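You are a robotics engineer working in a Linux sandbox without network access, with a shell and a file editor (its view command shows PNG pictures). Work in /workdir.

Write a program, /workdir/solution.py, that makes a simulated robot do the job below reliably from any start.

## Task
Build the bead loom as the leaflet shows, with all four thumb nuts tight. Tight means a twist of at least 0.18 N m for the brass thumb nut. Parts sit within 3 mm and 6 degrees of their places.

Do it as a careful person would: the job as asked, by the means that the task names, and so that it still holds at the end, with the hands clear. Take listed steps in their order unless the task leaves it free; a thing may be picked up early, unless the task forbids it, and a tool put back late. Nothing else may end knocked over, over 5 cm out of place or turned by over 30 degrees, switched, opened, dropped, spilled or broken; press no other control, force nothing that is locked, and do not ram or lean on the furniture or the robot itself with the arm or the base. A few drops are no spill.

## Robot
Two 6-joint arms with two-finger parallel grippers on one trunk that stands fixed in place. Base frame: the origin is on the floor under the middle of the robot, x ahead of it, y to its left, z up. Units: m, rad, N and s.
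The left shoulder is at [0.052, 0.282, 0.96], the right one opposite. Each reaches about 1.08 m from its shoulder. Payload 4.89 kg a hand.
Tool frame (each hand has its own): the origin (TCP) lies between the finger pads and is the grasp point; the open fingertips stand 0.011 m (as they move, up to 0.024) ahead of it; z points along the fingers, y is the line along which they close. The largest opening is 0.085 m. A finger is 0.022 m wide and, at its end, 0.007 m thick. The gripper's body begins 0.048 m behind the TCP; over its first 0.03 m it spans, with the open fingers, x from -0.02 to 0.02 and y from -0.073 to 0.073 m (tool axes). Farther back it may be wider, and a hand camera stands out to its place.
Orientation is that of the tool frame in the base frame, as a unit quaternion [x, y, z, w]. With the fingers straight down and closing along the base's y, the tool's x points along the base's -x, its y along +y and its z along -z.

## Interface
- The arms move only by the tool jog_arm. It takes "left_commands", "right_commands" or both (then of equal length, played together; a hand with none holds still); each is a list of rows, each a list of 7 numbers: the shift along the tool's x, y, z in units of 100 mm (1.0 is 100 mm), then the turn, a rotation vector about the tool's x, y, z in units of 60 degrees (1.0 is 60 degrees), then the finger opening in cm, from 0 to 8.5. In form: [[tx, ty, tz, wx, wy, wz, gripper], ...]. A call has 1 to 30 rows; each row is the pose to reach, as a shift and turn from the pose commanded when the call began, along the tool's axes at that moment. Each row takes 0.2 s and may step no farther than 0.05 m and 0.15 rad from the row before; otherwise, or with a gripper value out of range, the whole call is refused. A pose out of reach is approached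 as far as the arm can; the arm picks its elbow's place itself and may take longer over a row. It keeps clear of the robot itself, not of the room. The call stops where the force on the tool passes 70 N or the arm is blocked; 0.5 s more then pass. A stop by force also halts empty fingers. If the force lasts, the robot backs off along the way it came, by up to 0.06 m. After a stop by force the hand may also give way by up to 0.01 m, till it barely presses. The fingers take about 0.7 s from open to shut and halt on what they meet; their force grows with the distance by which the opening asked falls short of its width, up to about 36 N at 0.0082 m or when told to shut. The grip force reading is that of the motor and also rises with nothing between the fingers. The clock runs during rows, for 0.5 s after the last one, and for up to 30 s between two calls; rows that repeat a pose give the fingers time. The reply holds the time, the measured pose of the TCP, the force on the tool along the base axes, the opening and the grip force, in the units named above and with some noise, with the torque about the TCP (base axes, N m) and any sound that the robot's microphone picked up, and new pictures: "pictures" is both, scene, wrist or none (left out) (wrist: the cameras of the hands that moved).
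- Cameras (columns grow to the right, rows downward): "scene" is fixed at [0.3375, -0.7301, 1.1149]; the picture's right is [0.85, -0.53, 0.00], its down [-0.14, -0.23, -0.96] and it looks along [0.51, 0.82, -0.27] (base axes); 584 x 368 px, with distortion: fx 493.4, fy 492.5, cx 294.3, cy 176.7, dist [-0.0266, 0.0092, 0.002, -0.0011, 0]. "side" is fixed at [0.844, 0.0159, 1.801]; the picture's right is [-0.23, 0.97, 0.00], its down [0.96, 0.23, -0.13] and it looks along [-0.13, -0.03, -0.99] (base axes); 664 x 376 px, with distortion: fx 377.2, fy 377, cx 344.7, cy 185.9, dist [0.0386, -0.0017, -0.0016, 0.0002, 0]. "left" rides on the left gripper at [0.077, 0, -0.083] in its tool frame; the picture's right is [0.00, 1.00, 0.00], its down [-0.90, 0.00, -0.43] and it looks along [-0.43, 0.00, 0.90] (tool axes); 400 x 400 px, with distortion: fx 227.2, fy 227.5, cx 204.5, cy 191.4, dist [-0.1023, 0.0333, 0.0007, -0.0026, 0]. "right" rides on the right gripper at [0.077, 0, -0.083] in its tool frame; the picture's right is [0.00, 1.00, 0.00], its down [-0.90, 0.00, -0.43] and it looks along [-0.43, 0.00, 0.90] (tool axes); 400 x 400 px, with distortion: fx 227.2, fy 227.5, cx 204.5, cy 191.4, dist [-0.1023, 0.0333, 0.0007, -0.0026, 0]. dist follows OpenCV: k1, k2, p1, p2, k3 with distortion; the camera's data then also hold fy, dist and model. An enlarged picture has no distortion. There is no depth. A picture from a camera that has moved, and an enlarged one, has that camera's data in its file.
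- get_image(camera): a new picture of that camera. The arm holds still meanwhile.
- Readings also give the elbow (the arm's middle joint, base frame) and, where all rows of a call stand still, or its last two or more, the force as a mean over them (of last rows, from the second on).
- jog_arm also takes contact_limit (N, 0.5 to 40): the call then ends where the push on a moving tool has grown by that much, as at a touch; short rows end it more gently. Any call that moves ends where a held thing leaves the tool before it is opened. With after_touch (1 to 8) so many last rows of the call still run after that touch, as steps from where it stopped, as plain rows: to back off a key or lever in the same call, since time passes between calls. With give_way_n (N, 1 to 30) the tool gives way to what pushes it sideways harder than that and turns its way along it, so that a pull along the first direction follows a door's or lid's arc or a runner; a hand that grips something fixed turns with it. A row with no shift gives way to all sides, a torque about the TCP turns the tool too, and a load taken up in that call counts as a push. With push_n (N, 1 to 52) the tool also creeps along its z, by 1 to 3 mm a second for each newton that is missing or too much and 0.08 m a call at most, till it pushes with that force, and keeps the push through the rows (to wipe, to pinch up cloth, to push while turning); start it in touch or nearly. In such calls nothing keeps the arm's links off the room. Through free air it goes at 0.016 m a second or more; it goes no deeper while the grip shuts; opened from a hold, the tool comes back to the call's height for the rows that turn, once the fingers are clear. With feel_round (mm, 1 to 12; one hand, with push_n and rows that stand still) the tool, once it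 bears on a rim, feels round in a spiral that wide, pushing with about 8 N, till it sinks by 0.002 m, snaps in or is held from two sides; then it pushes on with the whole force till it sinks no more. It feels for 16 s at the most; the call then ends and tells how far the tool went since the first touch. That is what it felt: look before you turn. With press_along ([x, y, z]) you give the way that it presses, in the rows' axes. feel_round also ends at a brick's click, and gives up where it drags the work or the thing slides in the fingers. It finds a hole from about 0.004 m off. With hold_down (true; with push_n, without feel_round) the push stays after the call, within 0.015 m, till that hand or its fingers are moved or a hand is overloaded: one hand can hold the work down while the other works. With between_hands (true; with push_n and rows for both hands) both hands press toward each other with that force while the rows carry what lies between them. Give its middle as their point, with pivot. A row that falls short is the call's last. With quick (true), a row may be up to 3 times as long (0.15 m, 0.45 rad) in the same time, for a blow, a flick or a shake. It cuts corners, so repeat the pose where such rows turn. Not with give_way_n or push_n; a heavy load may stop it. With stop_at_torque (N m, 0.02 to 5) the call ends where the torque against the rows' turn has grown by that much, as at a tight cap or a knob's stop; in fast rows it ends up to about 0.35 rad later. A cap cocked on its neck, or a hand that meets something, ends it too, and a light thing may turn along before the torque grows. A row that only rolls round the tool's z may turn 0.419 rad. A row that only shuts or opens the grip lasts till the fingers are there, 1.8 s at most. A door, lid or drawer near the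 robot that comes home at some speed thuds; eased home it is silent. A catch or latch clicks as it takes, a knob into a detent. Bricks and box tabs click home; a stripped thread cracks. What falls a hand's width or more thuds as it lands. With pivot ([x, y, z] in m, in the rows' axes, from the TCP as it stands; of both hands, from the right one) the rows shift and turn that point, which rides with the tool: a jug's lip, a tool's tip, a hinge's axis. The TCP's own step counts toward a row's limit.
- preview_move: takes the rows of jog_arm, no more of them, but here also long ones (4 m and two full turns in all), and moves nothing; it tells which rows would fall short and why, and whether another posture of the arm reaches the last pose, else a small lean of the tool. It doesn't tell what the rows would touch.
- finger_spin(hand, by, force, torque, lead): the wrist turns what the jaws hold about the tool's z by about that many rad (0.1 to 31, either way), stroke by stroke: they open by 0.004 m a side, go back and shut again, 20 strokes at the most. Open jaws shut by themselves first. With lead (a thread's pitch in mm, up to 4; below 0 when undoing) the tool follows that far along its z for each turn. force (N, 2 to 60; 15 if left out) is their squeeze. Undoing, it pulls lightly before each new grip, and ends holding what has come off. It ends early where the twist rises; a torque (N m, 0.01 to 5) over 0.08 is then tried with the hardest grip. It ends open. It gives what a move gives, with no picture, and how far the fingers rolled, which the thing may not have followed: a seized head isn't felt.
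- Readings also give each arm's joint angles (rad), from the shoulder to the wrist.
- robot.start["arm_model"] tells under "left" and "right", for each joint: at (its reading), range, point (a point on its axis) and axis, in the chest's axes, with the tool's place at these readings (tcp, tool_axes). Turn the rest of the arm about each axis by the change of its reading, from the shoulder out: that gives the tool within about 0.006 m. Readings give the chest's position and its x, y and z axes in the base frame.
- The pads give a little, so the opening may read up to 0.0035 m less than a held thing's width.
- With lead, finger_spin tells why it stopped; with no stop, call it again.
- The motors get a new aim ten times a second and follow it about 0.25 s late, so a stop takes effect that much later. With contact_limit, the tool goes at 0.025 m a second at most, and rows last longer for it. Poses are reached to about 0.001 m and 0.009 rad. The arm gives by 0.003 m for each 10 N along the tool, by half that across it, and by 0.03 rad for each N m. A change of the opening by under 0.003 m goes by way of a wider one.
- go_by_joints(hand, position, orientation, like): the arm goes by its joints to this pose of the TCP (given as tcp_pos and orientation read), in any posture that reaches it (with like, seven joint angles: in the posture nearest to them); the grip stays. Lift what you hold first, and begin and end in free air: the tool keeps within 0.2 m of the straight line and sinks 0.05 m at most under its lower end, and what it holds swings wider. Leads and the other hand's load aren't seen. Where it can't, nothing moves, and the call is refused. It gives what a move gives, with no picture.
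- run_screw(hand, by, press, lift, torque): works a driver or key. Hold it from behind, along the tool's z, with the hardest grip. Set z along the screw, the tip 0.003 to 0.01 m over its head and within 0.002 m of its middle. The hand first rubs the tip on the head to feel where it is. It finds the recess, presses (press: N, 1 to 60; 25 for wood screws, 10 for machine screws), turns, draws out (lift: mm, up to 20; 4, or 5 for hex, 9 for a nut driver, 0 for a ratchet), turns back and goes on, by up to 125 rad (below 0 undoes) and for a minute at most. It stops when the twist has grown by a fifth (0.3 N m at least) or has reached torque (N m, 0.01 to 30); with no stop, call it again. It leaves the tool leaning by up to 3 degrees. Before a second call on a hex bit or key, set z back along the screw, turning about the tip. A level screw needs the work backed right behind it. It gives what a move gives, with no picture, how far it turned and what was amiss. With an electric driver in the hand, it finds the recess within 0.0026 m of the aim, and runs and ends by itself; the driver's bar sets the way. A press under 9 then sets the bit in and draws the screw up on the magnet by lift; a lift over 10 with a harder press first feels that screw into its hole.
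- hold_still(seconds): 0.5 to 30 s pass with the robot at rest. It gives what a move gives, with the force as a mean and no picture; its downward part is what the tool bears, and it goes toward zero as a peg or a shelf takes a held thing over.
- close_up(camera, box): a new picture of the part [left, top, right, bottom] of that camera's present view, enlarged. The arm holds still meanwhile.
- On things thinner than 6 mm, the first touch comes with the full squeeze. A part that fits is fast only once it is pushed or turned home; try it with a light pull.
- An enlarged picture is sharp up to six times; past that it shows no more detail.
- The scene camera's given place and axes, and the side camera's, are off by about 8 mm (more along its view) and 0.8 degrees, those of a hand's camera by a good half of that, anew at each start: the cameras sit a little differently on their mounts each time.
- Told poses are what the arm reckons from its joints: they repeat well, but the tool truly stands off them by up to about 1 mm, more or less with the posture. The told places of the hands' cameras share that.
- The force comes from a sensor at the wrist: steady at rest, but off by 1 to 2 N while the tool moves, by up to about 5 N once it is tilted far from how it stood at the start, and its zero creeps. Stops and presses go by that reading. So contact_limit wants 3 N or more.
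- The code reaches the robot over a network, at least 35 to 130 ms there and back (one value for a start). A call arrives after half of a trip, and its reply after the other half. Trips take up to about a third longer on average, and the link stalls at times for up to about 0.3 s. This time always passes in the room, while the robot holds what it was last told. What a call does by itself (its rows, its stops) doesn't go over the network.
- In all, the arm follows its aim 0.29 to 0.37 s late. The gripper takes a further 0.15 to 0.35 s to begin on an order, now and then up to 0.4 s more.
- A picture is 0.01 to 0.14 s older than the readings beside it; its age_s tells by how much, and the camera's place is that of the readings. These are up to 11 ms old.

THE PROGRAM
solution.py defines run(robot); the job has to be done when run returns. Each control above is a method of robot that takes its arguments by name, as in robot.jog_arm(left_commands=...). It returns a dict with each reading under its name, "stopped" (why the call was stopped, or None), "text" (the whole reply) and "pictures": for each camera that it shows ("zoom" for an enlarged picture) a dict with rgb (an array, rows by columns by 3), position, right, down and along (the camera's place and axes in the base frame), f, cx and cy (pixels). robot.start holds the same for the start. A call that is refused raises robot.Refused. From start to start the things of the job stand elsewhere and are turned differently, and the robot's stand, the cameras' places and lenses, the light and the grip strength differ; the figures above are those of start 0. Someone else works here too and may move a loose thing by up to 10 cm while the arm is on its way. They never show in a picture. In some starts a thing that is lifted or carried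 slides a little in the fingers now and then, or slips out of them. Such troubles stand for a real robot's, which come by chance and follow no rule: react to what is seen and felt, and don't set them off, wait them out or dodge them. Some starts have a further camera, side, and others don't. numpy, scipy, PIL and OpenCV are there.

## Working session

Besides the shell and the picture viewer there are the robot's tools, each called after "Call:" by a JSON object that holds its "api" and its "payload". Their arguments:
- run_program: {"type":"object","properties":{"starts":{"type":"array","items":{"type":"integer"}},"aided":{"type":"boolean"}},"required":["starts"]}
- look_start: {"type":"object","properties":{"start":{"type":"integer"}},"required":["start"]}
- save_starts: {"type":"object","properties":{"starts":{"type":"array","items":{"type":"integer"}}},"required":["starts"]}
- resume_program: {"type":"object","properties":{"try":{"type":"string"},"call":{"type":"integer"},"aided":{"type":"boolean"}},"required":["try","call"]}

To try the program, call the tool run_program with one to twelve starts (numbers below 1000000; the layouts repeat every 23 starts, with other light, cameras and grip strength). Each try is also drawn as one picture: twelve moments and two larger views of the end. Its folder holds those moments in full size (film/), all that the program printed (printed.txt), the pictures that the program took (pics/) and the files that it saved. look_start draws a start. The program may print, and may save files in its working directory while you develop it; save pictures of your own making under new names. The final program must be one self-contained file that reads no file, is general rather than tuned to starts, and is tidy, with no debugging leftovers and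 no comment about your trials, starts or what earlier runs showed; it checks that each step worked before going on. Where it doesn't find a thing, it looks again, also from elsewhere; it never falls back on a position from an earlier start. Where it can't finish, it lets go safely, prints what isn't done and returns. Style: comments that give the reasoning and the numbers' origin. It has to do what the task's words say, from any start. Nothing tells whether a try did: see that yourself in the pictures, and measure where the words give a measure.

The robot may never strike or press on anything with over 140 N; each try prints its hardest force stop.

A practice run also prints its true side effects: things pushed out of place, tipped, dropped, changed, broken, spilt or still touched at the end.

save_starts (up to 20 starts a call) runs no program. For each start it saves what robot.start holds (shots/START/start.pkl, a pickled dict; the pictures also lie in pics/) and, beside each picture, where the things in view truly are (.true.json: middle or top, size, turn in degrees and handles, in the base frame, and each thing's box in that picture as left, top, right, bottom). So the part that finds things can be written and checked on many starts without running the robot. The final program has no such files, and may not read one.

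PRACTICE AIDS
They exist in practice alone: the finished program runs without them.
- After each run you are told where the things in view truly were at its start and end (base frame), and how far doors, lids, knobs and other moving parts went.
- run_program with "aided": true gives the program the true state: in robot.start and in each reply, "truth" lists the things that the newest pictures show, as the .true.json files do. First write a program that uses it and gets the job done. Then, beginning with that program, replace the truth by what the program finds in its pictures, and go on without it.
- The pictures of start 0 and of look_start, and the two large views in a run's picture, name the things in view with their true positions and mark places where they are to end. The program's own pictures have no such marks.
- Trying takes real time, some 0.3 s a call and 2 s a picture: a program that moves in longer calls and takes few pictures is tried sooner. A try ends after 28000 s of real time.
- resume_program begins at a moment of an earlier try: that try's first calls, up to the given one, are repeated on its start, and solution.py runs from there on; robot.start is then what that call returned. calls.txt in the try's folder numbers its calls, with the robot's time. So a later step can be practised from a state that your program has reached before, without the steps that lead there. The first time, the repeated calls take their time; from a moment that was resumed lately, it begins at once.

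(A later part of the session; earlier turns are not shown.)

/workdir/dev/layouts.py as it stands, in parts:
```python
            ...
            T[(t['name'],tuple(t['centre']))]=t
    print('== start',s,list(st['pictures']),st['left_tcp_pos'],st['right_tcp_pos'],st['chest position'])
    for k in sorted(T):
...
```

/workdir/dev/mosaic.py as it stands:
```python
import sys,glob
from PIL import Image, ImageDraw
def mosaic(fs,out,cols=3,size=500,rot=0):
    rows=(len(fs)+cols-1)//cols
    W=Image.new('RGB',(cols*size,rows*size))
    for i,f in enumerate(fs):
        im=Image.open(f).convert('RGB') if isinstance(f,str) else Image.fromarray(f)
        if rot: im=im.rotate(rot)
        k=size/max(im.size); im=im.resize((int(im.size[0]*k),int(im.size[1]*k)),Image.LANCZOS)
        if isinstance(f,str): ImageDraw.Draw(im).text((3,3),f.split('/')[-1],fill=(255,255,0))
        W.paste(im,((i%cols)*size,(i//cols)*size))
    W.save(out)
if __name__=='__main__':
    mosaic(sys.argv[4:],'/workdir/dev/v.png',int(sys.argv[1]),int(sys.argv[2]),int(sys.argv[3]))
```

```bash
cd /workdir; d=$(ls -d runs/* | tail -1); cat $d/printed.txt
```

```text
 cmd [0. 0. 0.] err [-0.1 -0.3 -0.7] [0.   0.11 0.  ] [0.286, 0.773, 0.0, 1.117, 1.888, 1.571, 0.284] 2.5
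ax0 cmd [0.3 0.  0. ] err [-0.4 -0.1 -0.3] [0. 0. 0.] [0.284, 0.771, 0.0, 1.119, 1.89, 1.571, 0.284] 3.4
ax0 cmd [0.6 0.  0. ] err [-0.2 -0.4 -0.1] [0. 0. 0.] [0.286, 0.773, 0.0, 1.114, 1.888, 1.571, 0.284] 4.3
ax0 cmd [0.9 0.  0. ] err [-0.5 -0.3  0. ] [0. 0. 0.] [0.286, 0.773, 0.0, 1.114, 1.888, 1.571, 0.284] 5.3
ax0 cmd [1.2 0.  0. ] err [-0.8 -0.3  0. ] [0. 0. 0.] [0.286, 0.773, 0.0, 1.114, 1.888, 1.571, 0.284] 6.2
ax0 cmd [1.5 0.  0. ] err [ 0.4 -0.3 -0.2] [0. 0. 0.] [0.284, 0.777, 0.0, 1.11, 1.887, 1.571, 0.284] 7.1
ax0 cmd [1.8 0.  0. ] err [ 0.  -0.4 -0.1] [0. 0. 0.] [0.284, 0.777, 0.0, 1.11, 1.887, 1.571, 0.284] 8.1
ax0 cmd [2.1 0.  0. ] err [-0.3 -0.4 -0.1] [0. 0. 0.] [0.284, 0.777, 0.0, 1.11, 1.887, 1.571, 0.284] 9.0
ax0 cmd [2.4 0.  0. ] err [-0.6 -0.4 -0.1] [0. 0. 0.] [0.284, 0.777, 0.0, 1.11, 1.887, 1.571, 0.284] 9.9
ax0 cmd [1.8 0.  0. ] err [ 0.  -0.4 -0.1] [0. 0. 0.] [0.284, 0.777, 0.0, 1.11, 1.887, 1.571, 0.284] 10.9
ax0 cmd [1.2 0.  0. ] err [-0.3  0.1  0. ] [0. 0. 0.] [0.284, 0.773, 0.0, 1.114, 1.888, 1.571, 0.284] 11.8
ax0 cmd [0.6 0.  0. ] err [0.3 0.1 0.1] [0. 0. 0.] [0.284, 0.773, 0.0, 1.114, 1.888, 1.571, 0.284] 12.8
ax0 cmd [0. 0. 0.] err [-0.4 -0.2 -0.2] [0. 0. 0.] [0.286, 0.771, 0.0, 1.119, 1.89, 1.571, 0.286] 13.7
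ax1 cmd [0.  0.3 0. ] err [ 0.   0.3 -0.1] [0. 0. 0.] [0.284, 0.771, 0.0, 1.119, 1.89, 1.571, 0.284] 14.6
ax1 cmd [0.  0.6 0. ] err [ 0.  -0.1 -0.1] [0. 0. 0.] [0.284, 0.771, 0.0, 1.119, 1.89, 1.571, 0.284] 15.5
ax1 cmd [0.  0.9 0. ] err [ 0.  -0.4 -0.1] [0. 0. 0.] [0.284, 0.771, 0.0, 1.119, 1.89, 1.571, 0.284] 16.5
ax1 cmd [0.  1.2 0. ] err [ 0.  -0.7 -0.1] [0. 0. 0.] [0.284, 0.771, 0.0, 1.119, 1.89, 1.571, 0.284] 17.4
ax1 cmd [0.  1.5 0. ] err [0.5 0.2 0. ] [0. 0. 0.] [0.283, 0.771, 0.0, 1.119, 1.89, 1.571, 0.283] 18.3
ax1 cmd [0.  1.8 0. ] err [ 0.5 -0.2  0. ] [0. 0. 0.] [0.283, 0.771, 0.0, 1.119, 1.89, 1.571, 0.283] 19.3
ax1 cmd [0.  2.1 0. ] err [-0.3 -0.1 -0.1] [0. 0. 0.] [0.283, 0.768, 0.0, 1.124, 1.892, 1.571, 0.283] 20.2
ax1 cmd [0.  2.4 0. ] err [-0.4 -0.4  0. ] [0. 0. 0.] [0.283, 0.768, 0.0, 1.122, 1.892, 1.571, 0.283] 21.1
ax1 cmd [0.  1.8 0. ] err [-0.4  0.2  0. ] [0. 0. 0.] [0.283, 0.768, 0.0, 1.122, 1.892, 1.571, 0.283] 22.1
ax1 cmd [0.  1.2 0. ] err [0.5 0.3 0. ] [0. 0. 0.] [0.283, 0.771, 0.0, 1.119, 1.89, 1.571, 0.283] 23.0
ax1 cmd [0.  0.6 0. ] err [0.  0.  0.1] [0. 0. 0.] [0.284, 0.771, 0.0, 1.119, 1.89, 1.571, 0.284] 23.9
ax1 cmd [0. 0. 0.] err [0.  0.6 0.1] [0. 0. 0.] [0.284, 0.771, 0.0, 1.119, 1.89, 1.571, 0.284] 24.9
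ax2 cmd [0.  0.  0.3] err [ 0.   0.6 -0.2] [0. 0. 0.] [0.284, 0.771, 0.0, 1.119, 1.89, 1.571, 0.284] 25.9
ax2 cmd [0.  0.  0.6] err [ 0.   0.6 -0.5] [0. 0. 0.] [0.284, 0.771, 0.0, 1.119, 1.89, 1.571, 0.284] 26.8
ax2 cmd [0.  0.  0.9] err [-0.1  0.6  0.3] [0. 0. 0.] [0.284, 0.77, 0.0, 1.117, 1.888, 1.571, 0.284] 27.8
ax2 cmd [0.  0.  1.2] err [-0.1  0.6 -0.1] [0. 0. 0.] [0.284, 0.77, 0.0, 1.117, 1.888, 1.571, 0.284] 28.7
ax2 cmd [0.  0.  1.5] err [-0.1  0.6 -0.4] [0. 0. 0.] [0.284, 0.77, 0.0, 1.117, 1.888, 1.571, 0.284] 29.7
ax2 cmd [0.  0.  1.8] err [-0.1  0.5  0.2] [0. 0. 0.] [0.284, 0.77, 0.0, 1.117, 1.887, 1.571, 0.284] 30.6
ax2 cmd [0.  0.  2.1] err [-0.1  0.5 -0.2] [0. 0. 0.] [0.284, 0.77, 0.0, 1.117, 1.887, 1.571, 0.284] 31.5
ax2 cmd [0.  0.  2.4] err [-0.1  0.5 -0.5] [0. 0. 0.] [0.284, 0.77, 0.0, 1.117, 1.887, 1.571, 0.284] 32.5
ax2 cmd [0.  0.  1.8] err [-0.1  0.5  0.1] [0. 0. 0.] [0.284, 0.77, 0.0, 1.117, 1.887, 1.571, 0.284] 33.4
ax2 cmd [0.  0.  1.2] err [0.  0.4 0. ] [0. 0. 0.] [0.284, 0.77, 0.0, 1.117, 1.888, 1.571, 0.284] 34.3
ax2 cmd [0.  0.  0.6] err [0.1 0.4 0.6] [0. 0. 0.] [0.284, 0.77, 0.0, 1.117, 1.888, 1.571, 0.284] 35.2
ax2 cmd [0. 0. 0.] err [0.  0.6 0. ] [0. 0. 0.] [0.284, 0.771, 0.0, 1.119, 1.89, 1.571, 0.284] 36.2
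yaw0.15 cmd [0. 0. 0.] err [-0.1  0.6  0. ] [ 0.    0.   -0.15] [0.284, 0.771, 0.0, 1.119, 1.89, 1.571, 0.284] 37.1
yaw0.30 cmd [0. 0. 0.] err [0.  0.6 0.1] [0.   0.   0.16] [0.284, 0.771, 0.0, 1.119, 1.89, 1.571, 0.293] 38.0
yaw0.45 cmd [0. 0. 0.] err [0.  0.6 0.1] [0.   0.   0.01] [0.284, 0.771, 0.0, 1.119, 1.89, 1.571, 0.293] 39.0
yaw0.60 cmd [0. 0. 0.] err [-0.1  0.6  0.1] [ 0.    0.   -0.14] [0.284, 0.771, 0.0, 1.119, 1.89, 1.571, 0.293] 39.9
yaw0.75 cmd [0. 0. 0.] err [0.  0.6 0.1] [ 0.    0.   -0.29] [0.284, 0.771, 0.0, 1.119, 1.89, 1.571, 0.293] 40.8
yaw0.90 cmd [0. 0. 0.] err [-0.1  0.6  0.1] [0.   0.   0.13] [0.284, 0.771, 0.0, 1.119, 1.89, 1.571, 0.302] 41.8
yaw1.05 cmd [0. 0. 0.] err [-0.1  0.6  0.1] [ 0.    0.   -0.02] [0.284, 0.771, 0.0, 1.119, 1.89, 1.571, 0.302] 42.7
yaw1.20 cmd [0. 0. 0.] err [-0.1  0.6  0.1] [ 0.    0.   -0.17] [0.284, 0.771, 0.0, 1.119, 1.89, 1.571, 0.302] 43.6
yaw0.90 cmd [0. 0. 0.] err [-0.1  0.6  0.1] [0.   0.   0.13] [0.284, 0.771, 0.0, 1.119, 1.89, 1.571, 0.302] 44.6
yaw0.60 cmd [0. 0. 0.] err [-0.1  0.6  0.1] [ 0.    0.   -0.14] [0.284, 0.771, 0.0, 1.119, 1.89, 1.571, 0.293] 45.5
yaw0.30 cmd [0. 0. 0.] err [-0.1  0.6  0.1] [0.   0.   0.16] [0.284, 0.771, 0.0, 1.119, 1.89, 1.571, 0.293] 46.4
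yaw0.00 cmd [0. 0. 0.] err [-0.1  0.6  0.1] [0. 0. 0.] [0.284, 0.771, 0.0, 1.119, 1.89, 1.571, 0.284] 47.4
away cmd [10.  0.  0.] err [ 0.3 -0.1 -0.2] [0. 0. 0.] [0.281, 0.796, 0.0, 1.075, 1.871, 1.571, 0.281] 48.3
   back[1, 0, 0] cmd [0. 0. 0.] err [-0.6 -0.1  0.2] [0. 0. 0.] [0.286, 0.77, 0.0, 1.119, 1.89, 1.571, 0.284] 49.4
away cmd [-10.   0.   0.] err [-0.2  0.   0.2] [ 0.   -0.11  0.  ] [0.29, 0.749, 0.0, 1.159, 1.908, 1.571, 0.288] 50.3
   back[-1, 0, 0] cmd [0. 0. 0.] err [0.2 0.1 0.6] [0. 0. 0.] [0.284, 0.771, 0.0, 1.115, 1.887, 1.571, 0.284] 51.2
away cmd [ 0. 10.  0.] err [ 0.1  0.1 -0.5] [-0.11  0.    0.  ] [0.272, 0.761, 0.0, 1.138, 1.901, 1.569, 0.272] 52.2
   back[0, 1, 0] cmd [0. 0. 0.] err [ 0.  -0.2  0. ] [0. 0. 0.] [0.286, 0.771, 0.0, 1.117, 1.888, 1.571, 0.286] 53.1
away cmd [  0. -10.   0.] err [-0.4  0.1 -0.1] [0. 0. 0.] [0.298, 0.782, 0.0, 1.098, 1.88, 1.571, 0.298] 54.0
   back[0, -1, 0] cmd [0. 0. 0.] err [-0.2  0.3  0. ] [-0.11  0.    0.  ] [0.284, 0.771, 0.0, 1.119, 1.89, 1.569, 0.284] 55.1
away cmd [ 0.  0. 10.] err [0.4 0.2 0.2] [0. 0. 0.] [0.284, 0.764, 0.0, 1.105, 1.869, 1.571, 0.284] 56.0
   back[0, 0, 1] cmd [0. 0. 0.] err [0.2 0.2 0. ] [0. 0. 0.] [0.284, 0.771, 0.0, 1.115, 1.888, 1.571, 0.284] 56.9
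away cmd [10.  0.  0.] err [-0.1 -0.5  0. ] [0. 0. 0.] [0.283, 0.794, 0.0, 1.075, 1.871, 1.571, 0.281] 57.8
   back[1, 0, 0] cmd [0. 0. 0.] err [0.5 0.1 0.6] [0. 0. 0.] [0.284, 0.771, 0.0, 1.115, 1.888, 1.571, 0.284] 59.6
away cmd [-10.   0.   0.] err [-0.1  0.5 -0.1] [ 0.   -0.11  0.  ] [0.288, 0.749, 0.0, 1.159, 1.909, 1.571, 0.288] 60.5
   back[-1, 0, 0] cmd [0. 0. 0.] err [-0.2 -0.2  0.1] [0. 0. 0.] [0.286, 0.771, 0.0, 1.119, 1.888, 1.571, 0.284] 62.2
away cmd [ 0. 10.  0.] err [ 0.5 -0.2  0. ] [-0.11  0.    0.  ] [0.272, 0.761, 0.0, 1.136, 1.899, 1.569, 0.272] 63.2
   back[0, 1, 0] cmd [0. 0. 0.] err [-0.1  0.   0.1] [0. 0. 0.] [0.286, 0.771, 0.0, 1.119, 1.89, 1.571, 0.284] 64.9
away cmd [  0. -10.   0.] err [ 0.3  0.4 -0.1] [0. 0. 0.] [0.297, 0.784, 0.0, 1.096, 1.88, 1.571, 0.297] 65.8
   back[0, -1, 0] cmd [0. 0. 0.] err [ 0.  -0.2  0.3] [0. 0. 0.] [0.284, 0.771, 0.0, 1.117, 1.888, 1.571, 0.284] 67.5
away cmd [ 0.  0. 10.] err [-0.1 -0.2 -0.5] [0. 0. 0.] [0.286, 0.764, 0.0, 1.105, 1.871, 1.571, 0.284] 68.5
   back[0, 0, 1] cmd [0. 0. 0.] err [-0.3 -0.3 -0.1] [0. 0. 0.] [0.286, 0.771, 0.0, 1.117, 1.89, 1.571, 0.284] 70.2
hold cmd [0. 0. 0.] err [-0.2 -0.3  0. ] [0. 0. 0.] [0.286, 0.771, 0.0, 1.117, 1.89, 1.571, 0.284] 73.1
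hold cmd [0. 0. 0.] err [-0.2 -0.3  0. ] [0. 0. 0.] [0.286, 0.771, 0.0, 1.117, 1.89, 1.571, 0.284] 76.1
hold cmd [0. 0. 0.] err [-0.2 -0.3  0. ] [0. 0. 0.] [0.286, 0.771, 0.0, 1.117, 1.89, 1.571, 0.284] 79.0
down cmd [ 0.  0. -2.] err [-0.1 -0.4 -0.2] [0. 0. 0.] [0.286, 0.773, 0.0, 1.121, 1.894, 1.571, 0.284] 80.1
down cmd [ 0.  0. -4.] err [-0.5 -0.5  0.3] [0. 0. 0.] [0.286, 0.775, 0.0, 1.122, 1.897, 1.571, 0.284] 81.2
down cmd [ 0.  0. -6.] err [-0.1 -0.4  0.1] [0. 0. 0.] [0.286, 0.777, 0.0, 1.124, 1.902, 1.571, 0.284] 82.4
down cmd [ 0.  0. -8.] err [-0.4 -0.4 -0.1] [0. 0. 0.] [0.286, 0.778, 0.0, 1.127, 1.906, 1.571, 0.286] 83.5
down cmd [  0.   0. -10.] err [-0.3 -0.2 -0.2] [0. 0. 0.] [0.286, 0.78, 0.0, 1.129, 1.909, 1.571, 0.286] 84.6
down cmd [  0.   0. -12.] err [-0.3 -0.4 -0.2] [0. 0. 0.] [0.286, 0.782, 0.0, 1.131, 1.915, 1.571, 0.286] 85.8
down cmd [  0.   0. -14.] err [-0.3 -0.4 -0.4] [0. 0. 0.] [0.286, 0.784, 0.0, 1.134, 1.918, 1.571, 0.286] 86.9
downc cmd [  0.   0. -16.] err [-0.4 -0.3 -0.3] [0. 0. 0.] [0.286, 0.785, 0.0, 1.136, 1.922, 1.571, 0.286] 88.0
downc cmd [  0.   0. -18.] err [-0.2 -0.3 -0.5] [0. 0. 0.] [0.286, 0.787, 0.0, 1.138, 1.927, 1.571, 0.286] 89.1
downc cmd [  0.   0. -20.] err [-0.1 -0.5  0.1] [0. 0. 0.] [0.286, 0.789, 0.0, 1.14, 1.93, 1.571, 0.286] 90.3
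downc cmd [  0.   0. -22.] err [-0.3 -0.4  0. ] [0. 0. 0.] [0.286, 0.791, 0.0, 1.143, 1.934, 1.571, 0.286] 91.4
```

```bash
cd /workdir; cat > dev/lib1.py <<'EOF'
import numpy as np, pickle, time
from scipy.spatial.transform import Rotation as Rot
DOWN=np.diag([-1.,1.,-1.])
def Rz(a): return Rot.from_euler('z',a).as_matrix()
def Ry(a): return Rot.from_euler('y',a).as_matrix()
def Rx(a): return Rot.from_euler('x',a).as_matrix()
LOG=open('log.txt','w')
def log(*a): print(*a,file=LOG,flush=True)
class Bot:
    def __init__(s,robot):
        s.r=robot; s.last=dict(robot.start); s.grip={h:8.5 for h in('left','right')}
        s.shots=[]; s.C={h:s.pose(h) for h in s.grip}
        for h in s.grip: s.grip[h]=min(8.5,s.last[h+'_grip_width']*100) if s.last[h+'_grip_force']<5 else 0
    def upd(s,r):
        s.last.update({k:v for k,v in r.items()}); return r
    def pose(s,h):
        return np.array(s.last[h+'_tcp_pos']),Rot.from_quat(s.last[h+'_orientation']).as_matrix()
    def sync(s,h): s.C[h]=s.pose(h)
    def move(s,h,p=None,R=None,g=None,step=0.045,astep=0.14,hold=0,**kw):
        if g is not None: s.grip[h]=g
        while True:
            p0,R0=s.C[h]
            R1=R0 if R is None else R
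            p1=p0 if p is None else np.array(p,float)
            d=R0.T@(p1-p0); w=Rot.from_matrix(R0.T@R1).as_rotvec()
            n=max(1,int(np.ceil(max(np.linalg.norm(d)/step,np.linalg.norm(w)/astep))))
            m=min(n,30-hold)
            rows=[[*(d*k/n*10),*(w*k/n/(np.pi/3)),s.grip[h]] for k in range(1,m+1)]
            rows+=rows[-1:]*hold
            r=s.upd(s.r.jog_arm(**{h+'_commands':[[float(x) for x in row] for row in rows]},**kw))
            s.C[h]=(p0+R0@d*m/n,R0@Rot.from_rotvec(w*m/n).as_matrix())
            if r['stopped'] or 'push_n' in kw or np.linalg.norm(s.C[h][0]-s.pose(h)[0])>0.003: s.sync(h)
            if m==n or r['stopped']:
                if r['stopped']: log('STOPPED',r['stopped'][:150])
                return r
    def shot(s,cam,box=None,tag=''):
        r=s.r.get_image(camera=cam) if box is None else s.r.close_up(camera=cam,box=box)
        s.upd(r)
        p=r['pictures'][cam if box is None else 'zoom']
        s.shots.append(dict(tag=tag,cam=cam,pic=p,truth=r.get('truth'),read={k:v for k,v in s.last.items() if k not in('pictures','truth','arm_model')}))
        return p
    def save(s): pickle.dump(s.shots,open('shots.pkl','wb'))
def brief(b,h,tag=''):
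    r=b.last
    p,R=b.pose(h)
    log(tag,'t',r['t'],np.round(p*1000,1),'rv',np.round(np.degrees(Rot.from_matrix(R@DOWN.T).as_rotvec()),1),'F',r[h+'_contact_force'],'T',r[h+'_torque'],'w',r[h+'_grip_width'],r[h+'_grip_force'])
def truth(b,name=None,cam='side',quiet=False):
    r=b.r.get_image(camera=cam)
    T=[t for t in r['truth'] if name is None or name in t['name']]
    if not quiet:
        for t in T: log('   truth',t['name'],t['centre'],t['yaw'],t['tilt'],t['foot_top_z'])
    return T
def extra(r):
    keys=('t:','left_','right_','chest','left joints','right joints')
    for l in r['text'].split('\n'):
        if not l.startswith(keys): log('   >>',l)
def aim(b,h,target,dist,yaw=0.,tilt=0.,**kw):
    R=Rz(yaw)@Ry(0.4446-tilt)@DOWN
    along=R@np.array([-0.43,0,0.903])
    cam=np.array(target)-dist*along
    p=cam-R@np.array([0.077,0,-0.083])
    return b.move(h,p,R,hold=1,**kw)
EOF
cat dev/lib1.py > solution.py; cat >> solution.py <<'EOF'
def run(robot):
    b=Bot(robot)
    T=robot.start['truth']
    base=np.array([t for t in T if 'base' in t['name']][0]['centre']); base[2]=0.77
    for h,sg in(('left',1),('right',-1)):
        o='right' if h=='left' else 'left'
        b.move(o,[0.45,-sg*0.42,1.05],DOWN)
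        tg=base+[-0.03,sg*0.03,0]
        for yaw,tilt,d in ((0,0.45,0.3),(0,0.25,0.25),(0,0.8,0.3),(-0.6,0.5,0.28),(-1.2,0.45,0.28),(-1.57,0.3,0.25),(0.6,0.5,0.28),(1.2,0.3,0.28),(0,0.45,0.22)):
            aim(b,h,tg,d,yaw*sg,tilt); b.shot(h,tag='cal'); brief(b,h)
        b.shot(h,[100,90,300,290],'calz')
        for dy in (0.16,0.3):
            b.move(h,[base[0]-0.1,base[1]+sg*dy,1.0],DOWN,hold=1); b.shot(h,tag='survey')
            b.move(h,[base[0]-0.15,base[1]+sg*dy,0.97],Ry(0.25)@DOWN,hold=1); b.shot(h,tag='survey')
        for g in (0,1.6,2.6,5.6,8.5):
            b.move(h,g=g,hold=2); b.shot(h,tag='g')
    b.save()
EOF
```

```text
(no output)
```

Call:
{"api": "run_program", "payload": {"starts": [0,15], "aided": true}}

```text
start 0: the program ran to its end; ended at 81 s after 76 calls; force stops 0; side effects: none; picture: runs/007_start0/film.png
truly, at the start (base frame, m): bead loom base middle [0.875, 0.025, 0.792], turned -90.0 degrees; teal bead dish middle [0.698, 0.022, 0.759], turned 77.0 degrees; notched loom side middle [0.81, 0.215, 0.775], turned 0.0 degrees; loom cap rail middle [0.81, -0.165, 0.762], turned 0.0 degrees; warp roller middle [0.885, 0.334, 0.766], turned -90.0 degrees; coil bar middle [0.885, -0.281, 0.766], turned -90.0 degrees; notched loom side middle [0.81, 0.27, 0.775], turned 0.0 degrees; loom cap rail middle [0.81, -0.215, 0.762], turned 0.0 degrees; warp roller middle [0.75, 0.334, 0.766], turned -90.0 degrees; coil bar middle [0.75, -0.281, 0.766], turned -90.0 degrees; brass thumb nut middle [0.769, -0.048, 0.757], turned -61.0 degrees; brass thumb nut middle [0.635, -0.098, 0.749], turned -35.0 degrees; brass thumb nut middle [0.748, -0.11, 0.757], turned 47.0 degrees; brass thumb nut middle [0.63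, -0.033, 0.747], turned 70.0 degrees; blue bead board middle [0.81, 0.025, 0.753], turned -90.0 degrees
truly, at the end (base frame, m): bead loom base middle [0.875, 0.025, 0.792], turned -90.0 degrees; teal bead dish middle [0.698, 0.022, 0.759], turned 77.0 degrees; notched loom side middle [0.81, 0.215, 0.775], turned 0.0 degrees; loom cap rail middle [0.81, -0.165, 0.762], turned 0.0 degrees; warp roller middle [0.885, 0.334, 0.766], turned -90.0 degrees; coil bar middle [0.885, -0.281, 0.766], turned -90.0 degrees; notched loom side middle [0.81, 0.27, 0.775], turned 0.0 degrees; loom cap rail middle [0.81, -0.215, 0.762], turned 0.0 degrees; warp roller middle [0.75, 0.334, 0.766], turned -90.0 degrees; coil bar middle [0.75, -0.281, 0.766], turned -90.0 degrees; brass thumb nut middle [0.769, -0.048, 0.757], turned -61.0 degrees; brass thumb nut middle [0.635, -0.098, 0.749], turned -35.0 degrees; brass thumb nut middle [0.748, -0.11, 0.757], turned 47.0 degrees; brass thumb nut middle [0.63, -0.033, 0.747], turned 70.0 degrees; blue bead board middle [0.81, 0.025, 0.753], turned -90.0 degrees

start 15: the program ran to its end; ended at 82 s after 76 calls; force stops 0; side effects: none; picture: runs/007_start15/film.png
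truly, at the start (base frame, m): bead loom base middle [0.875, -0.025, 0.792], turned -90.0 degrees; teal bead dish middle [0.735, 0.05, 0.759], turned -90.0 degrees; notched loom side middle [0.81, 0.165, 0.775], turned 0.0 degrees; loom cap rail middle [0.81, -0.215, 0.762], turned 0.0 degrees; warp roller middle [0.885, 0.284, 0.766], turned -90.0 degrees; coil bar middle [0.885, -0.331, 0.766], turned -90.0 degrees; notched loom side middle [0.931, 0.368, 0.765], turned -17.0 degrees; loom cap rail middle [0.81, -0.265, 0.762], turned 0.0 degrees; warp roller middle [0.75, 0.284, 0.766], turned -90.0 degrees; coil bar middle [0.75, -0.331, 0.766], turned -90.0 degrees; brass thumb nut middle [0.691, -0.14, 0.757], turned -14.0 degrees; brass thumb nut middle [0.637, -0.261, 0.751], turned 84.0 degrees; brass thumb nut middle [0.662, 0.075, 0.757], turned -173.0 degrees; brass thumb nut middle [0.617, 0.036, 0.747], turned 121.0 degrees; blue bead board middle [0.81, -0.025, 0.753], turned -90.0 degrees
truly, at the end (base frame, m): bead loom base middle [0.875, -0.025, 0.792], turned -90.0 degrees; teal bead dish middle [0.735, 0.05, 0.759], turned -90.0 degrees; notched loom side middle [0.81, 0.165, 0.775], turned 0.0 degrees; loom cap rail middle [0.81, -0.215, 0.762], turned 0.0 degrees; warp roller middle [0.885, 0.284, 0.766], turned -90.0 degrees; coil bar middle [0.885, -0.331, 0.766], turned -90.0 degrees; notched loom side middle [0.931, 0.368, 0.765], turned -17.0 degrees; loom cap rail middle [0.81, -0.265, 0.762], turned 0.0 degrees; warp roller middle [0.75, 0.284, 0.766], turned -90.0 degrees; coil bar middle [0.75, -0.331, 0.766], turned -90.0 degrees; brass thumb nut middle [0.691, -0.14, 0.757], turned -14.0 degrees; brass thumb nut middle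 [0.637, -0.261, 0.751], turned 84.0 degrees; brass thumb nut middle [0.662, 0.075, 0.757], turned -173.0 degrees; brass thumb nut middle [0.617, 0.036, 0.747], turned 121.0 degrees; blue bead board middle [0.81, -0.025, 0.753], turned -90.0 degrees
```

```bash
cd /workdir; ls runs; grep STOP runs/*/log.txt
```

```text
002_start0
003_start0
004_start0
005_start18
006_start18
007_start0
007_start15
```

```bash
cd /workdir; mkdir -p src; cat > src/a_geometry.py <<'EOF'
import itertools

import cv2
import numpy as np
from scipy.spatial.transform import Rotation

MM = 1e-3
X, Y, Z = np.eye(3)


# ---------------------------------------------------------------- rigid poses
def turn(vector):
    return Rotation.from_rotvec(vector).as_matrix()


def turn_vector(matrix):
    return Rotation.from_matrix(matrix[:3, :3]).as_rotvec()


def pose(position=(0, 0, 0), axes=np.eye(3)):
    result = np.eye(4)
    result[:3, :3], result[:3, 3] = axes, position
    return result


def shift(x=0.0, y=0.0, z=0.0):
    return pose((x, y, z))


def spin(axis, angle):
    return pose(axes=turn(np.asarray(axis) * angle))


def inverse(frame):
    return pose(-frame[:3, :3].T @ frame[:3, 3], frame[:3, :3].T)


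def apply(frame, points):
    return np.asarray(points) @ frame[:3, :3].T + frame[:3, 3]


def unit(vector):
    return vector / np.maximum(np.linalg.norm(vector, axis=-1, keepdims=True), 1e-12)


def angle_between(a, b):
    return float(np.arccos(np.clip(unit(a) @ unit(b), -1, 1)))


def heading(vector):
    return float(np.arctan2(vector[1], vector[0]))


def turn_between(a, b):
    """The shortest turn that takes direction a to direction b."""
    return turn(unit(np.cross(a, b)) * angle_between(a, b))


def box_distance(points, boxes):
    """Distance of each point from the nearest of some (low, high) boxes; below 0 inside."""
    outside = np.maximum(boxes[:, 0] - points[:, None], points[:, None] - boxes[:, 1])
    distance = np.linalg.norm(np.maximum(outside, 0), axis=2) + np.minimum(outside.max(axis=2), 0)
    return distance.min(axis=1)


def sight_blocked(points, eye, boxes):
    """Whether the line from each point to the eye passes through one of the boxes."""
    way = eye - points
    way = np.where(np.abs(way) < 1e-9, 1e-9, way)[:, None]
    a, b = (boxes[:, 0] - points[:, None]) / way, (boxes[:, 1] - points[:, None]) / way
    enter, leave = np.minimum(a, b).max(axis=2), np.maximum(a, b).min(axis=2)
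    return ((np.maximum(enter, 0) < leave) & (enter < 1)).any(axis=1)


# ---------------------------------------------------------------- part models
class Shape:
    """A part as solid boxes (for sight and clearance) and as edges (for fitting to pictures).

    It is described in mm, x along its length and z up, and kept in m.
    """

    def __init__(self, name, material, spacing):
        self.name, self.material, self.spacing = name, material, spacing
        self.solids, self.cores, self.rows, self.rods = [], [], [], []

    def steps(self, length, least=2):
        count = max(least, int(round(length / self.spacing)))
        return (np.arange(count) + 0.5) / count

    def edge(self, a, b, normal, other_normal):
        a, b = np.array(a, float), np.array(b, float)
        for t in self.steps(np.linalg.norm(b - a)):
            self.rows.append([(a + t * (b - a)) * MM, unit(b - a), normal, other_normal])

    def circle(self, centre, axis, radius, hole=False):
        first = unit(np.cross(axis, Y))
        second = np.cross(axis, first)
        for angle in 2 * np.pi * self.steps(2 * np.pi * radius, least=12):
            out = np.cos(angle) * first + np.sin(angle) * second
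            self.rows.append([(centre + radius * out) * MM, np.cross(axis, out), axis, axis if hole else out])

    def solid(self, low, high):
        self.solids.append(np.array([low, high]) * MM)
        self.cores.append((np.array([low, high]) + [[0.3], [-0.3]]) * MM)

    def outline(self, low, high, bottom=True):
        for along, first, second in ((0, 1, 2), (1, 0, 2), (2, 0, 1)):
            for i, j in itertools.product((0, 1), repeat=2):
                if second == 2 and j == 0 and not bottom:
                    continue
                a, b = np.array(low, float), np.array(high, float)
                a[first] = b[first] = (low, high)[i][first]
                a[second] = b[second] = (low, high)[j][second]
                self.edge(a, b, (2 * i - 1) * np.eye(3)[first], (2 * j - 1) * np.eye(3)[second])

    def block(self, low, high, bottom=True):
        self.solid(low, high)
        self.outline(low, high, bottom)

    def rod(self, centre, axis, radius, length):
        centre, half = np.array(centre, float), axis * length / 2
        across = (1 - np.abs(axis)) * radius
        self.solids.append(np.array([centre - half - across, centre + half + across]) * MM)
        self.cores.append(np.array([centre - 0.97 * half - 0.7 * across, centre + 0.97 * half + 0.7 * across]) * MM)
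        for t in self.steps(length):
            self.rods.append([(centre + (2 * t - 1) * half) * MM, axis, radius * MM * np.ones(3)])

    def finish(self):
        self.solids, self.cores = np.array(self.solids), np.array(self.cores)
        self.rows, self.rods = np.array(self.rows, float), np.array(self.rods, float).reshape(-1, 3, 3)
        self.low, self.high = self.solids[:, 0].min(axis=0), self.solids[:, 1].max(axis=0)
        skin = []
        for low, high in self.solids:
            ticks = [np.linspace(a, b, int(np.ceil((b - a) / (6 * MM))) + 1) for a, b in zip(low, high)]
            grid = np.stack(np.meshgrid(*ticks), axis=-1).reshape(-1, 3)
            skin.append(grid[((grid == low) | (grid == high)).any(axis=1)])
        self.skin = np.concatenate(skin)
        return self

    def edges_from(self, eye):
        """Points, tangents and outward normals of the edges that face an eye, in the part's frame.

        The normal is that of the face turned away, and zero where both faces show.
        """
        points, tangents, first, second = self.rows.transpose(1, 0, 2)
        sight = unit(eye - points)
        a, b = (first * sight).sum(axis=1), (second * sight).sum(axis=1)
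        outward = np.where((a < b)[:, None], first, second) * (np.minimum(a, b) < 0.03)[:, None]
        found = [np.stack([points, tangents, outward])[:, np.maximum(a, b) > 0.08]]
        if len(self.rods):
            centres, axes, radii = self.rods.transpose(1, 0, 2)
            sight = eye - centres
            sight -= axes * (sight * axes).sum(axis=1, keepdims=True)
            sine = np.minimum(radii / np.linalg.norm(sight, axis=1, keepdims=True), 1)
            for sign in (1, -1):
                out = unit(sight) * sine + sign * np.cross(axes, unit(sight)) * np.sqrt(1 - sine ** 2)
                found.append(np.stack([centres + radii * out, axes, out])[:, sine[:, 0] < 0.5])
        return np.concatenate(found, axis=1)
EOF
cat > src/b_parts.py <<'EOF'


# All sizes are in mm, measured in enlarged pictures of the kit and in the leaflet's plan view.
STUDS = [(x, y) for y in (-40, 40) for x in (-50, 50)]
PLATE, STUD_TOP, SIDE_HEIGHT, RAIL_HEIGHT, NUT_HEIGHT = 12, 83, 50, 9, 14
ROLLER_NOTCH, COIL_NOTCH = (112, 33), (80, 10)  # distance from the middle, depth
PIN_RADIUS = 4


def make_board():
    shape = Shape("board", "felt", 12)
    shape.block((-165, -360, -10), (165, 360, 0))
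    shape.outline((-159, -354, 0), (159, 354, 0), bottom=False)
    return shape.finish()


def make_base():
    shape = Shape("base", "wood", 6)
    shape.block((-140, -57, 0), (140, 57, PLATE))
    for sign in (-1, 1):
        shape.block((60 * sign - 3.5, -25, PLATE), (60 * sign + 3.5, 25, PLATE + 6), bottom=False)
    for x, y in STUDS:
        shape.rod((x, y, (PLATE + STUD_TOP) / 2), Z, 3, STUD_TOP - PLATE)
        shape.circle(np.array([x, y, STUD_TOP]), Z, 2, hole=True)
    return shape.finish()


def make_dish():
    shape = Shape("dish", "teal", 5)
    shape.outline((-55, -28, -9), (55, 28, 9))
    shape.solid((-55, -28, -9), (55, 28, -6))
    for sign in (-1, 1):
        shape.solid((-55, 26.75 * sign - 1.25, -9), (55, 26.75 * sign + 1.25, 9))
        shape.solid((53.75 * sign - 1.25, -28, -9), (53.75 * sign + 1.25, 28, 9))
        shape.edge((-52.5, 25.5 * sign, 9), (52.5, 25.5 * sign, 9), Z, Z)
        shape.edge((52.5 * sign, -25.5, 9), (52.5 * sign, 25.5, 9), Z, Z)
    return shape.finish()


def make_side():
    shape = Shape("side", "dark", 5)
    top = SIDE_HEIGHT / 2
    half = [(0, top)]
    for middle, depth in (COIL_NOTCH, ROLLER_NOTCH):
        half += [(middle - 7, top), (middle - 5, top - 2), (middle - 5, top - depth),
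                 (middle + 5, top - depth), (middle + 5, top - 2), (middle + 7, top)]
    half += [(130, top), (130, -top)]
    profile = np.array([(-x, z) for x, z in half[:0:-1]] + half[1:], float)
    corners = np.insert(profile, 1, 0, axis=1)
    ways = unit(np.roll(corners, -1, axis=0) - corners)
    normals = np.cross(ways, Y)
    for i, corner in enumerate(corners):
        following = corners[(i + 1) % len(corners)]
        if np.linalg.norm(following - corner) > 4:
            for sign in (-1, 1):
                shape.edge(corner + 8 * sign * Y, following + 8 * sign * Y, normals[i], sign * Y)
        if ways[i] @ normals[i - 1] < 0:
            shape.edge(corner - 8 * Y, corner + 8 * Y, normals[i - 1], normals[i])
    for sign in (-1, 1):
        for a, b, depth in ((0, 75, 0), (75, 85, COIL_NOTCH[1]), (85, 107, 0), (107, 117, ROLLER_NOTCH[1]),
                            (117, 130, 0)):
            shape.solid((min(a * sign, b * sign), -8, -top), (max(a * sign, b * sign), 8, top - depth))
        for face in (-1, 1):
            shape.circle(np.array([50 * sign, 0, face * top]), face * Z, 3.5, hole=True)
    return shape.finish()


def make_rail():
    shape = Shape("rail", "wood", 5)
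    shape.block((-130, -8, -RAIL_HEIGHT / 2), (130, 8, RAIL_HEIGHT / 2))
    for sign, face in itertools.product((-1, 1), repeat=2):
        shape.circle(np.array([50 * sign, 0, face * RAIL_HEIGHT / 2]), face * Z, 3.5, hole=True)
    return shape.finish()


def make_bar(name, material, radius):
    shape = Shape(name, material, 3)
    shape.rod((0, 0, 0), X, radius, 60)
    for sign in (-1, 1):
        shape.rod((40 * sign, 0, 0), X, PIN_RADIUS, 20)
        shape.circle(30.0 * sign * X, sign * X, radius)
        shape.circle(50.0 * sign * X, sign * X, PIN_RADIUS)
    return shape.finish()


def make_nut():
    shape = Shape("nut", "brass", 3)
    shape.rod((0, 0, 0), Z, 12.8, NUT_HEIGHT)
    for face in (-1, 1):
        shape.circle(face * NUT_HEIGHT / 2 * Z, face * Z, 12.6)
        shape.circle(face * NUT_HEIGHT / 2 * Z, face * Z, 3.4, hole=True)
    return shape.finish()


BOARD, BASE, DISH, SIDE, RAIL, NUT = make_board(), make_base(), make_dish(), make_side(), make_rail(), make_nut()
ROLLER, COIL = make_bar("roller", "wood", 11), make_bar("coil bar", "steel", 6.5)


def fingertip(opening):
    """How far the fingertips stand ahead of the TCP: they swing on 57 mm links, 11 to 24 mm."""
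    return 11 * MM + 53 * MM * (np.sqrt(1 - (opening / (114.3 * MM) - 0.087) ** 2) - 0.755)


def gripper_boxes(opening):
    """The gripper in its tool frame, as boxes that enclose it."""
    gap, tip = opening / 2 / MM, fingertip(opening) / MM
    boxes = [((-38, -45, -150), (38, 45, -66)), ((-20, -73, -110), (20, 73, -56))]
    for (x, inner, outer, back, front) in (
            (11.5, gap, gap + 7.5, tip - 38, tip),
            (11.5, gap, gap + 12, tip - 38, tip - 16),
            (14, gap - 1, gap + 24, tip - 70, tip - 36),
            (20, gap + 6, 73, -70, tip - 48)):
        boxes += [((-x, inner, back), (x, outer, front)), ((-x, -outer, back), (x, -inner, front))]
    return np.array(boxes) * MM
EOF
cat > src/c_vision.py <<'EOF'


# ---------------------------------------------------------------- pictures
class Thing:
    def __init__(self, shape, frame):
        self.shape, self.frame = shape, frame
        self.support = 0.0

    @property
    def position(self):
        return self.frame[:3, 3]


class View:
    """One picture with its camera. `mount` holds the correction of the told camera pose."""

    def __init__(self, picture, mount=None, tool=None, opening=0.0):
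        self.rgb = np.ascontiguousarray(picture["rgb"])
        self.image = self.rgb.astype(np.float32)
        axes = np.column_stack([picture[k] for k in ("right", "down", "along")])
        self.told = pose(picture["position"], Rotation.from_matrix(axes).as_matrix())
        self.focal = np.array([picture["f"], picture.get("fy", picture["f"])], float)
        self.centre = np.array([picture["cx"], picture["cy"]], float)
        self.dist = np.array(picture.get("dist", np.zeros(5)), float)
        self.size = np.array(self.rgb.shape[1::-1])
        self.mount = mount or Thing(None, np.eye(4))
        self.tool, self.gripper = tool, gripper_boxes(opening)

    @property
    def frame(self):
        return self.told @ self.mount.frame

    def project(self, points):
        local = apply(inverse(self.frame), points)
        depth = np.maximum(local[..., 2], 1e-3)
        x, y = np.clip(local[..., 0] / depth, -3, 3), np.clip(local[..., 1] / depth, -3, 3)
        k1, k2, p1, p2, k3 = self.dist
        r2 = x * x + y * y
        radial = 1 + r2 * (k1 + r2 * (k2 + r2 * k3))
        bent = np.stack([x * radial + 2 * p1 * x * y + p2 * (r2 + 2 * x * x),
                         y * radial + p1 * (r2 + 2 * y * y) + 2 * p2 * x * y], axis=-1)
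        return bent * self.focal + self.centre

    def on_plane(self, pixels, height):
        matrix = np.array([[self.focal[0], 0, self.centre[0]], [0, self.focal[1], self.centre[1]], [0, 0, 1]])
        flat = cv2.undistortPoints(np.array(pixels, float).reshape(-1, 1, 2), matrix, self.dist)[:, 0]
        rays = np.column_stack([flat, np.ones(len(flat))]) @ self.frame[:3, :3].T
        eye = self.frame[:3, 3]
        return eye + rays * ((height - eye[2]) / np.minimum(rays[:, 2:], -1e-3))

    def sample(self, image, pixels):
        return cv2.remap(image, pixels.astype(np.float32), None, cv2.INTER_LINEAR, borderMode=cv2.BORDER_REPLICATE)

    def shows(self, points, things=()):
        """Whether points lie in the picture, hidden neither by the gripper nor by the things."""
        pixels, eye = self.project(points), self.frame[:3, 3]
        seen = ((pixels > 3) & (pixels < self.size - 4)).all(axis=1)
        blockers = [(thing.frame, thing.shape.cores) for thing in things]
        if self.tool is not None:
            blockers.append((self.tool, self.gripper))
        for frame, boxes in blockers:
            back = inverse(frame)
            seen[seen] = ~sight_blocked(apply(back, points[seen]), apply(back, eye), boxes)
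        return seen


def find_edges(view, thing, others, reach):
    """Search across each visible model edge, `reach` pixels to both sides, for an edge in the picture.

    Returns the model points, the edge normals in the picture, the pixels found and their strength.
    """
    points, tangents, _ = thing.shape.edges_from(apply(inverse(thing.frame), view.frame[:3, 3]))
    world = apply(thing.frame, points)
    seen = view.shows(world, [thing, *others])
    if seen.sum() < 3:
        return None
    points, world = points[seen], world[seen]
    pixels = view.project(world)
    along = unit(view.project(world + MM * tangents[seen] @ thing.frame[:3, :3].T) - pixels)
    across = along[:, ::-1] * [-1, 1]
    offsets = np.arange(-np.ceil(reach) - 1.5, np.ceil(reach) + 1.6, 0.5)
    line = pixels[:, None] + offsets[:, None] * across[:, None]
    profile = np.mean([view.sample(view.image, line + t * along[:, None]) for t in (-1.2, 0, 1.2)], axis=0)
    step = profile[:, 3:] - profile[:, :-3]
    offsets = (offsets[3:] + offsets[:-3]) / 2
    # Shadows and wood grain change the brightness alone, so a change of hue counts for more.
    ratio = np.log(profile[:, 3:] + 12) - np.log(profile[:, :-3] + 12)
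    shade = ratio.mean(axis=2, keepdims=True)
    strength = np.sqrt(shade[..., 0] ** 2 + 4 * ((ratio - shade) ** 2).sum(axis=2))
    size = np.linalg.norm(step, axis=2)
    peak = (size[:, 1:-1] >= size[:, :-2]) & (size[:, 1:-1] > size[:, 2:])
    score = peak * np.sqrt(strength[:, 1:-1]) * np.exp(-0.5 * (offsets[1:-1] / (0.8 * reach)) ** 2)
    rows, best = np.arange(len(points)), score.argmax(axis=1) + 1
    left, middle, right = (size[rows, best + k] for k in (-1, 0, 1))
    offset = offsets[best] + 0.25 * np.clip((left - right) / np.minimum(left - 2 * middle + right, -1e-6), -1, 1)
    return points, across, pixels + offset[:, None] * across, strength[rows, best] * (score.max(axis=1) > 0)


def fit(things, views, freedom, reaches, others=(), calibrate=False):
    """Move things until their model edges lie on the pictures' edges (robust Gauss-Newton).

    `freedom` is the spread allowed about each starting pose: three shifts and three turns, along
    the base axes or as a 6 x 6 matrix whose columns are the free motions. With `calibrate` the
    correction of the views' camera is fitted too.
    """
    freedom = np.diag(freedom) if np.ndim(freedom) == 1 else freedom
    mount = views[0].mount
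    count = len(things) + 1
    basis = np.kron(np.eye(count), freedom)
    basis[-6:, -6:] = np.diag([5 * MM] * 3 + [0.01] * 3) * calibrate
    moved = np.zeros(6 * count)
    for reach in reaches:
        matches = [(i, view, find_edges(view, thing, [t for t in (*things, *others) if t is not thing], reach))
                   for i, thing in enumerate(things) for view in views]
        matches = [match for match in matches if match[2] is not None]
        for _ in range(3):
            normal, gradient = np.eye(6 * count), -moved.copy()
            tally = np.zeros((len(things), 2))
            for i, view, (points, across, found, strength) in matches:
                world = apply(things[i].frame, points)
                probes = view.project(world + 1e-4 * np.array([0 * X, X, Y, Z])[:, None])
                miss = ((found - probes[0]) * across).sum(axis=1)
                slope = ((probes[1:] - probes[0]) * across).sum(axis=2).T / 1e-4
                jacobian = np.zeros((len(points), 6 * count))
                jacobian[:, 6 * i:6 * i + 6] = np.hstack([slope, np.cross(world - things[i].position, slope)])
                local = slope @ view.frame[:3, :3]
                jacobian[:, -6:] = -np.hstack([local, np.cross(apply(inverse(view.frame), world), local)])
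                jacobian = jacobian @ basis
                clear = np.clip((strength - 0.04) / 0.3, 0, 1)
                weight = clear / (1 + (miss / (0.3 * reach)) ** 2) ** 2 / (0.5 * reach) ** 2
                normal += jacobian.T @ (jacobian * weight[:, None])
                gradient += jacobian.T @ (miss * weight)
                tally[i] += ((strength > 0.1) & (np.abs(miss) < 1)).sum(), len(miss)
            step = np.linalg.solve(normal, gradient)
            moved += step
            step = (basis @ step).reshape(-1, 6)
            for thing, (hits, total), change in zip(things, tally, step):
                thing.frame = pose(thing.position + change[:3], turn(change[3:]) @ thing.frame[:3, :3])
                thing.support = hits / max(total, 20)
            mount.frame = mount.frame @ pose(step[-1, :3], turn(step[-1, 3:]))
EOF
cat > dev/common.py <<'EOF'
import sys,glob,pickle,time
sys.path.insert(0,'/workdir/dev')
for f in sorted(glob.glob('/workdir/src/[a-e]_*.py')): exec(compile(open(f).read(),f,'exec'))
from mosaic import mosaic
np.set_printoptions(precision=2,suppress=True,linewidth=170)
SH={'base':BASE,'dish':DISH,'side':SIDE,'rail':RAIL,'roller':ROLLER,'bar':COIL,'nut':NUT,'board':BOARD}
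def from_truth(t):
    sh=SH.get(t['name'].split()[-1])
    if sh is None: return None
    p=np.array(t['centre'],float); yaw=np.radians(t['yaw'])
    if sh is BASE: p[2]-=0.042
    if sh is BOARD: p[2]=0.75; yaw+=np.pi/2
    if sh in(ROLLER,COIL): yaw+=np.pi/2
    return Thing(sh,pose(p,turn(Z*yaw)))
def mkview(s,mounts):
    h=s['cam']; r=s['read']
    if h not in('left','right'): return View(s['pic'])
    tool=pose(r[h+'_tcp_pos'],Rotation.from_quat(r[h+'_orientation']).as_matrix())
    return View(s['pic'],mounts[h],tool,r[h+'_grip_width'])
def overlay(v,things,k=3,crop=None,found=None):
    im=cv2.resize(v.rgb,None,fx=k,fy=k,interpolation=cv2.INTER_CUBIC)
    for t in things:
        P,_,o=t.shape.edges_from(apply(inverse(t.frame),v.frame[:3,3]))
        W=apply(t.frame,P); s=v.shows(W,things)
        for (u,w),oo in zip((v.project(W[s])+0.5)*k-0.5,o[s]):
            cv2.circle(im,(int(u*16),int(w*16)),int(16*1.1),(255,0,0) if oo.any() else (0,255,0),-1,cv2.LINE_AA,4)
    if crop: im=im[crop[1]*k:crop[3]*k,crop[0]*k:crop[2]*k]
    return im
def show(t): return f"{t.shape.name} {t.position*1000} rot {np.degrees(turn_vector(t.frame))} s={t.support:.2f}"
LEVEL=[0.02,0.02,0.02,1e-4,1e-4,0.1]
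EOF
cat > dev/t1.py <<'EOF'
from common import *
for run in sys.argv[1:]:
  S=pickle.load(open(f'/workdir/runs/{run}/shots.pkl','rb'))
  mounts={h:Thing(None,np.eye(4)) for h in('left','right')}
  for h in mounts:
    V=[mkview(s,mounts) for s in S if s['cam']==h and s['tag']=='cal']
    tr=[t for s in S for t in s['truth'] if 'base' in t['name']][0]
    b=from_truth(tr)
    t0=time.time()
    fit([b],V,LEVEL,(10,8,5,3,2,1.5),calibrate=True)
    print(h,show(b),'mount',mounts[h].position*1000,np.degrees(turn_vector(mounts[h].frame)),time.time()-t0)
    for s in S:
        if s['cam']==h and s['tag'] in('cal','calz'):
            v=mkview(s,mounts); c=Thing(BASE,b.frame.copy())
            fit([c],[v],LEVEL,(3,2,1.5))
            print('    ',(c.position-b.position)*1000,np.degrees(turn_vector(c.frame@inverse(b.frame)))[2].round(2),round(c.support,2))
    if h=='left':
        z=[mkview(s,mounts) for s in S if s['cam']==h and s['tag']=='calz'][0]
        mosaic([overlay(V[2],[b],3,(70,100,340,300)),overlay(z,[b],2)],'/workdir/dev/v.png',2,850)
EOF
cd dev; python3 t1.py 007_start15 007_start0
```

```text
left base [876.25 -25.25 754.04] rot [ -0.  -0. -90.] s=0.83 mount [-0.01  5.65 -2.17] [ 0.27 -0.27  0.59] 0.18999695777893066
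     [ 0.39 -0.13 -0.18] 0.03 0.83
     [-0.24 -0.29  0.44] -0.02 0.74
     [-0.15  0.2   0.07] -0.05 0.84
     [ 0.22  0.07 -0.31] -0.06 0.81
     [ 0.2   0.15 -0.46] 0.0 0.85
     [-0.18 -0.1  -0.03] 0.04 0.83
     [-0.03 -0.01  0.05] -0.02 0.84
     [ 0.01 -0.05 -0.34] 0.01 0.91
     [-0.14 -0.02  0.24] 0.02 0.81
     [-0.09  0.57  0.33] -0.0 0.87
right base [874.93 -23.02 754.  ] rot [ -0.    0.  -89.8] s=0.81 mount [ 0.94  4.81 -0.5 ] [ 0.37 -0.34 -0.52] 0.1824181079864502
     [ 0.26 -0.19 -0.24] 0.18 0.78
     [-0.43 -0.36  0.47] -0.11 0.78
     [-0.12  0.09  0.05] 0.04 0.83
     [-0.02  0.3   0.08] -0.0 0.81
     [ 0.19 -0.22  0.07] -0.03 0.82
     [-0.17  0.05  0.2 ] -0.03 0.84
     [ 0.22  0.12 -0.11] 0.03 0.79
     [ 0.15 -0.09 -0.52] 0.04 0.88
     [-0.06 -0.08  0.21] -0.03 0.81
     [ 0.25 -0.01 -0.51] 0.07 0.82
left base [874.77  24.84 753.13] rot [ -0.     0.   -89.79] s=0.84 mount [ 4.42 -0.8   0.5 ] [ 0.41  0.25 -0.09] 0.1778101921081543
     [0.34 0.01 0.08] -0.15 0.84
     [ 0.09  0.34 -0.44] 0.03 0.71
     [ 0.07 -0.08 -0.23] -0.01 0.9
     [ 0.34  0.01 -0.45] -0.03 0.85
     [-0.03 -0.31 -0.31] 0.05 0.82
     [-0.06  0.1  -0.27] 0.07 0.84
     [-0.14 -0.05  0.23] 0.02 0.88
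     [-0.08 -0.1   0.1 ] -0.01 0.88
     [-0.11 -0.16  0.39] -0.05 0.82
     [-0.02  0.1   0.37] -0.03 0.86
right base [876.02  24.87 754.69] rot [  0.     0.   -90.11] s=0.86 mount [3.22 3.33 6.83] [0.11 0.11 0.26] 0.18814539909362793
     [ 0.22  0.14 -0.06] -0.05 0.89
     [-0.02 -0.21  0.47] 0.1 0.8
     [ 0.05 -0.19 -0.32] -0.1 0.86
     [ 0.01 -0.06 -0.25] 0.07 0.88
     [-0.19 -0.07  0.31] -0.04 0.85
     [-0.09 -0.02  0.35] -0.04 0.84
     [ 0.25  0.13 -0.51] -0.08 0.84
     [ 0.01  0.22 -0.85] -0.04 0.95
     [-0.18 -0.08  0.83] -0.02 0.83
     [ 0.31 -0.09 -0.07] 0.02 0.81
```

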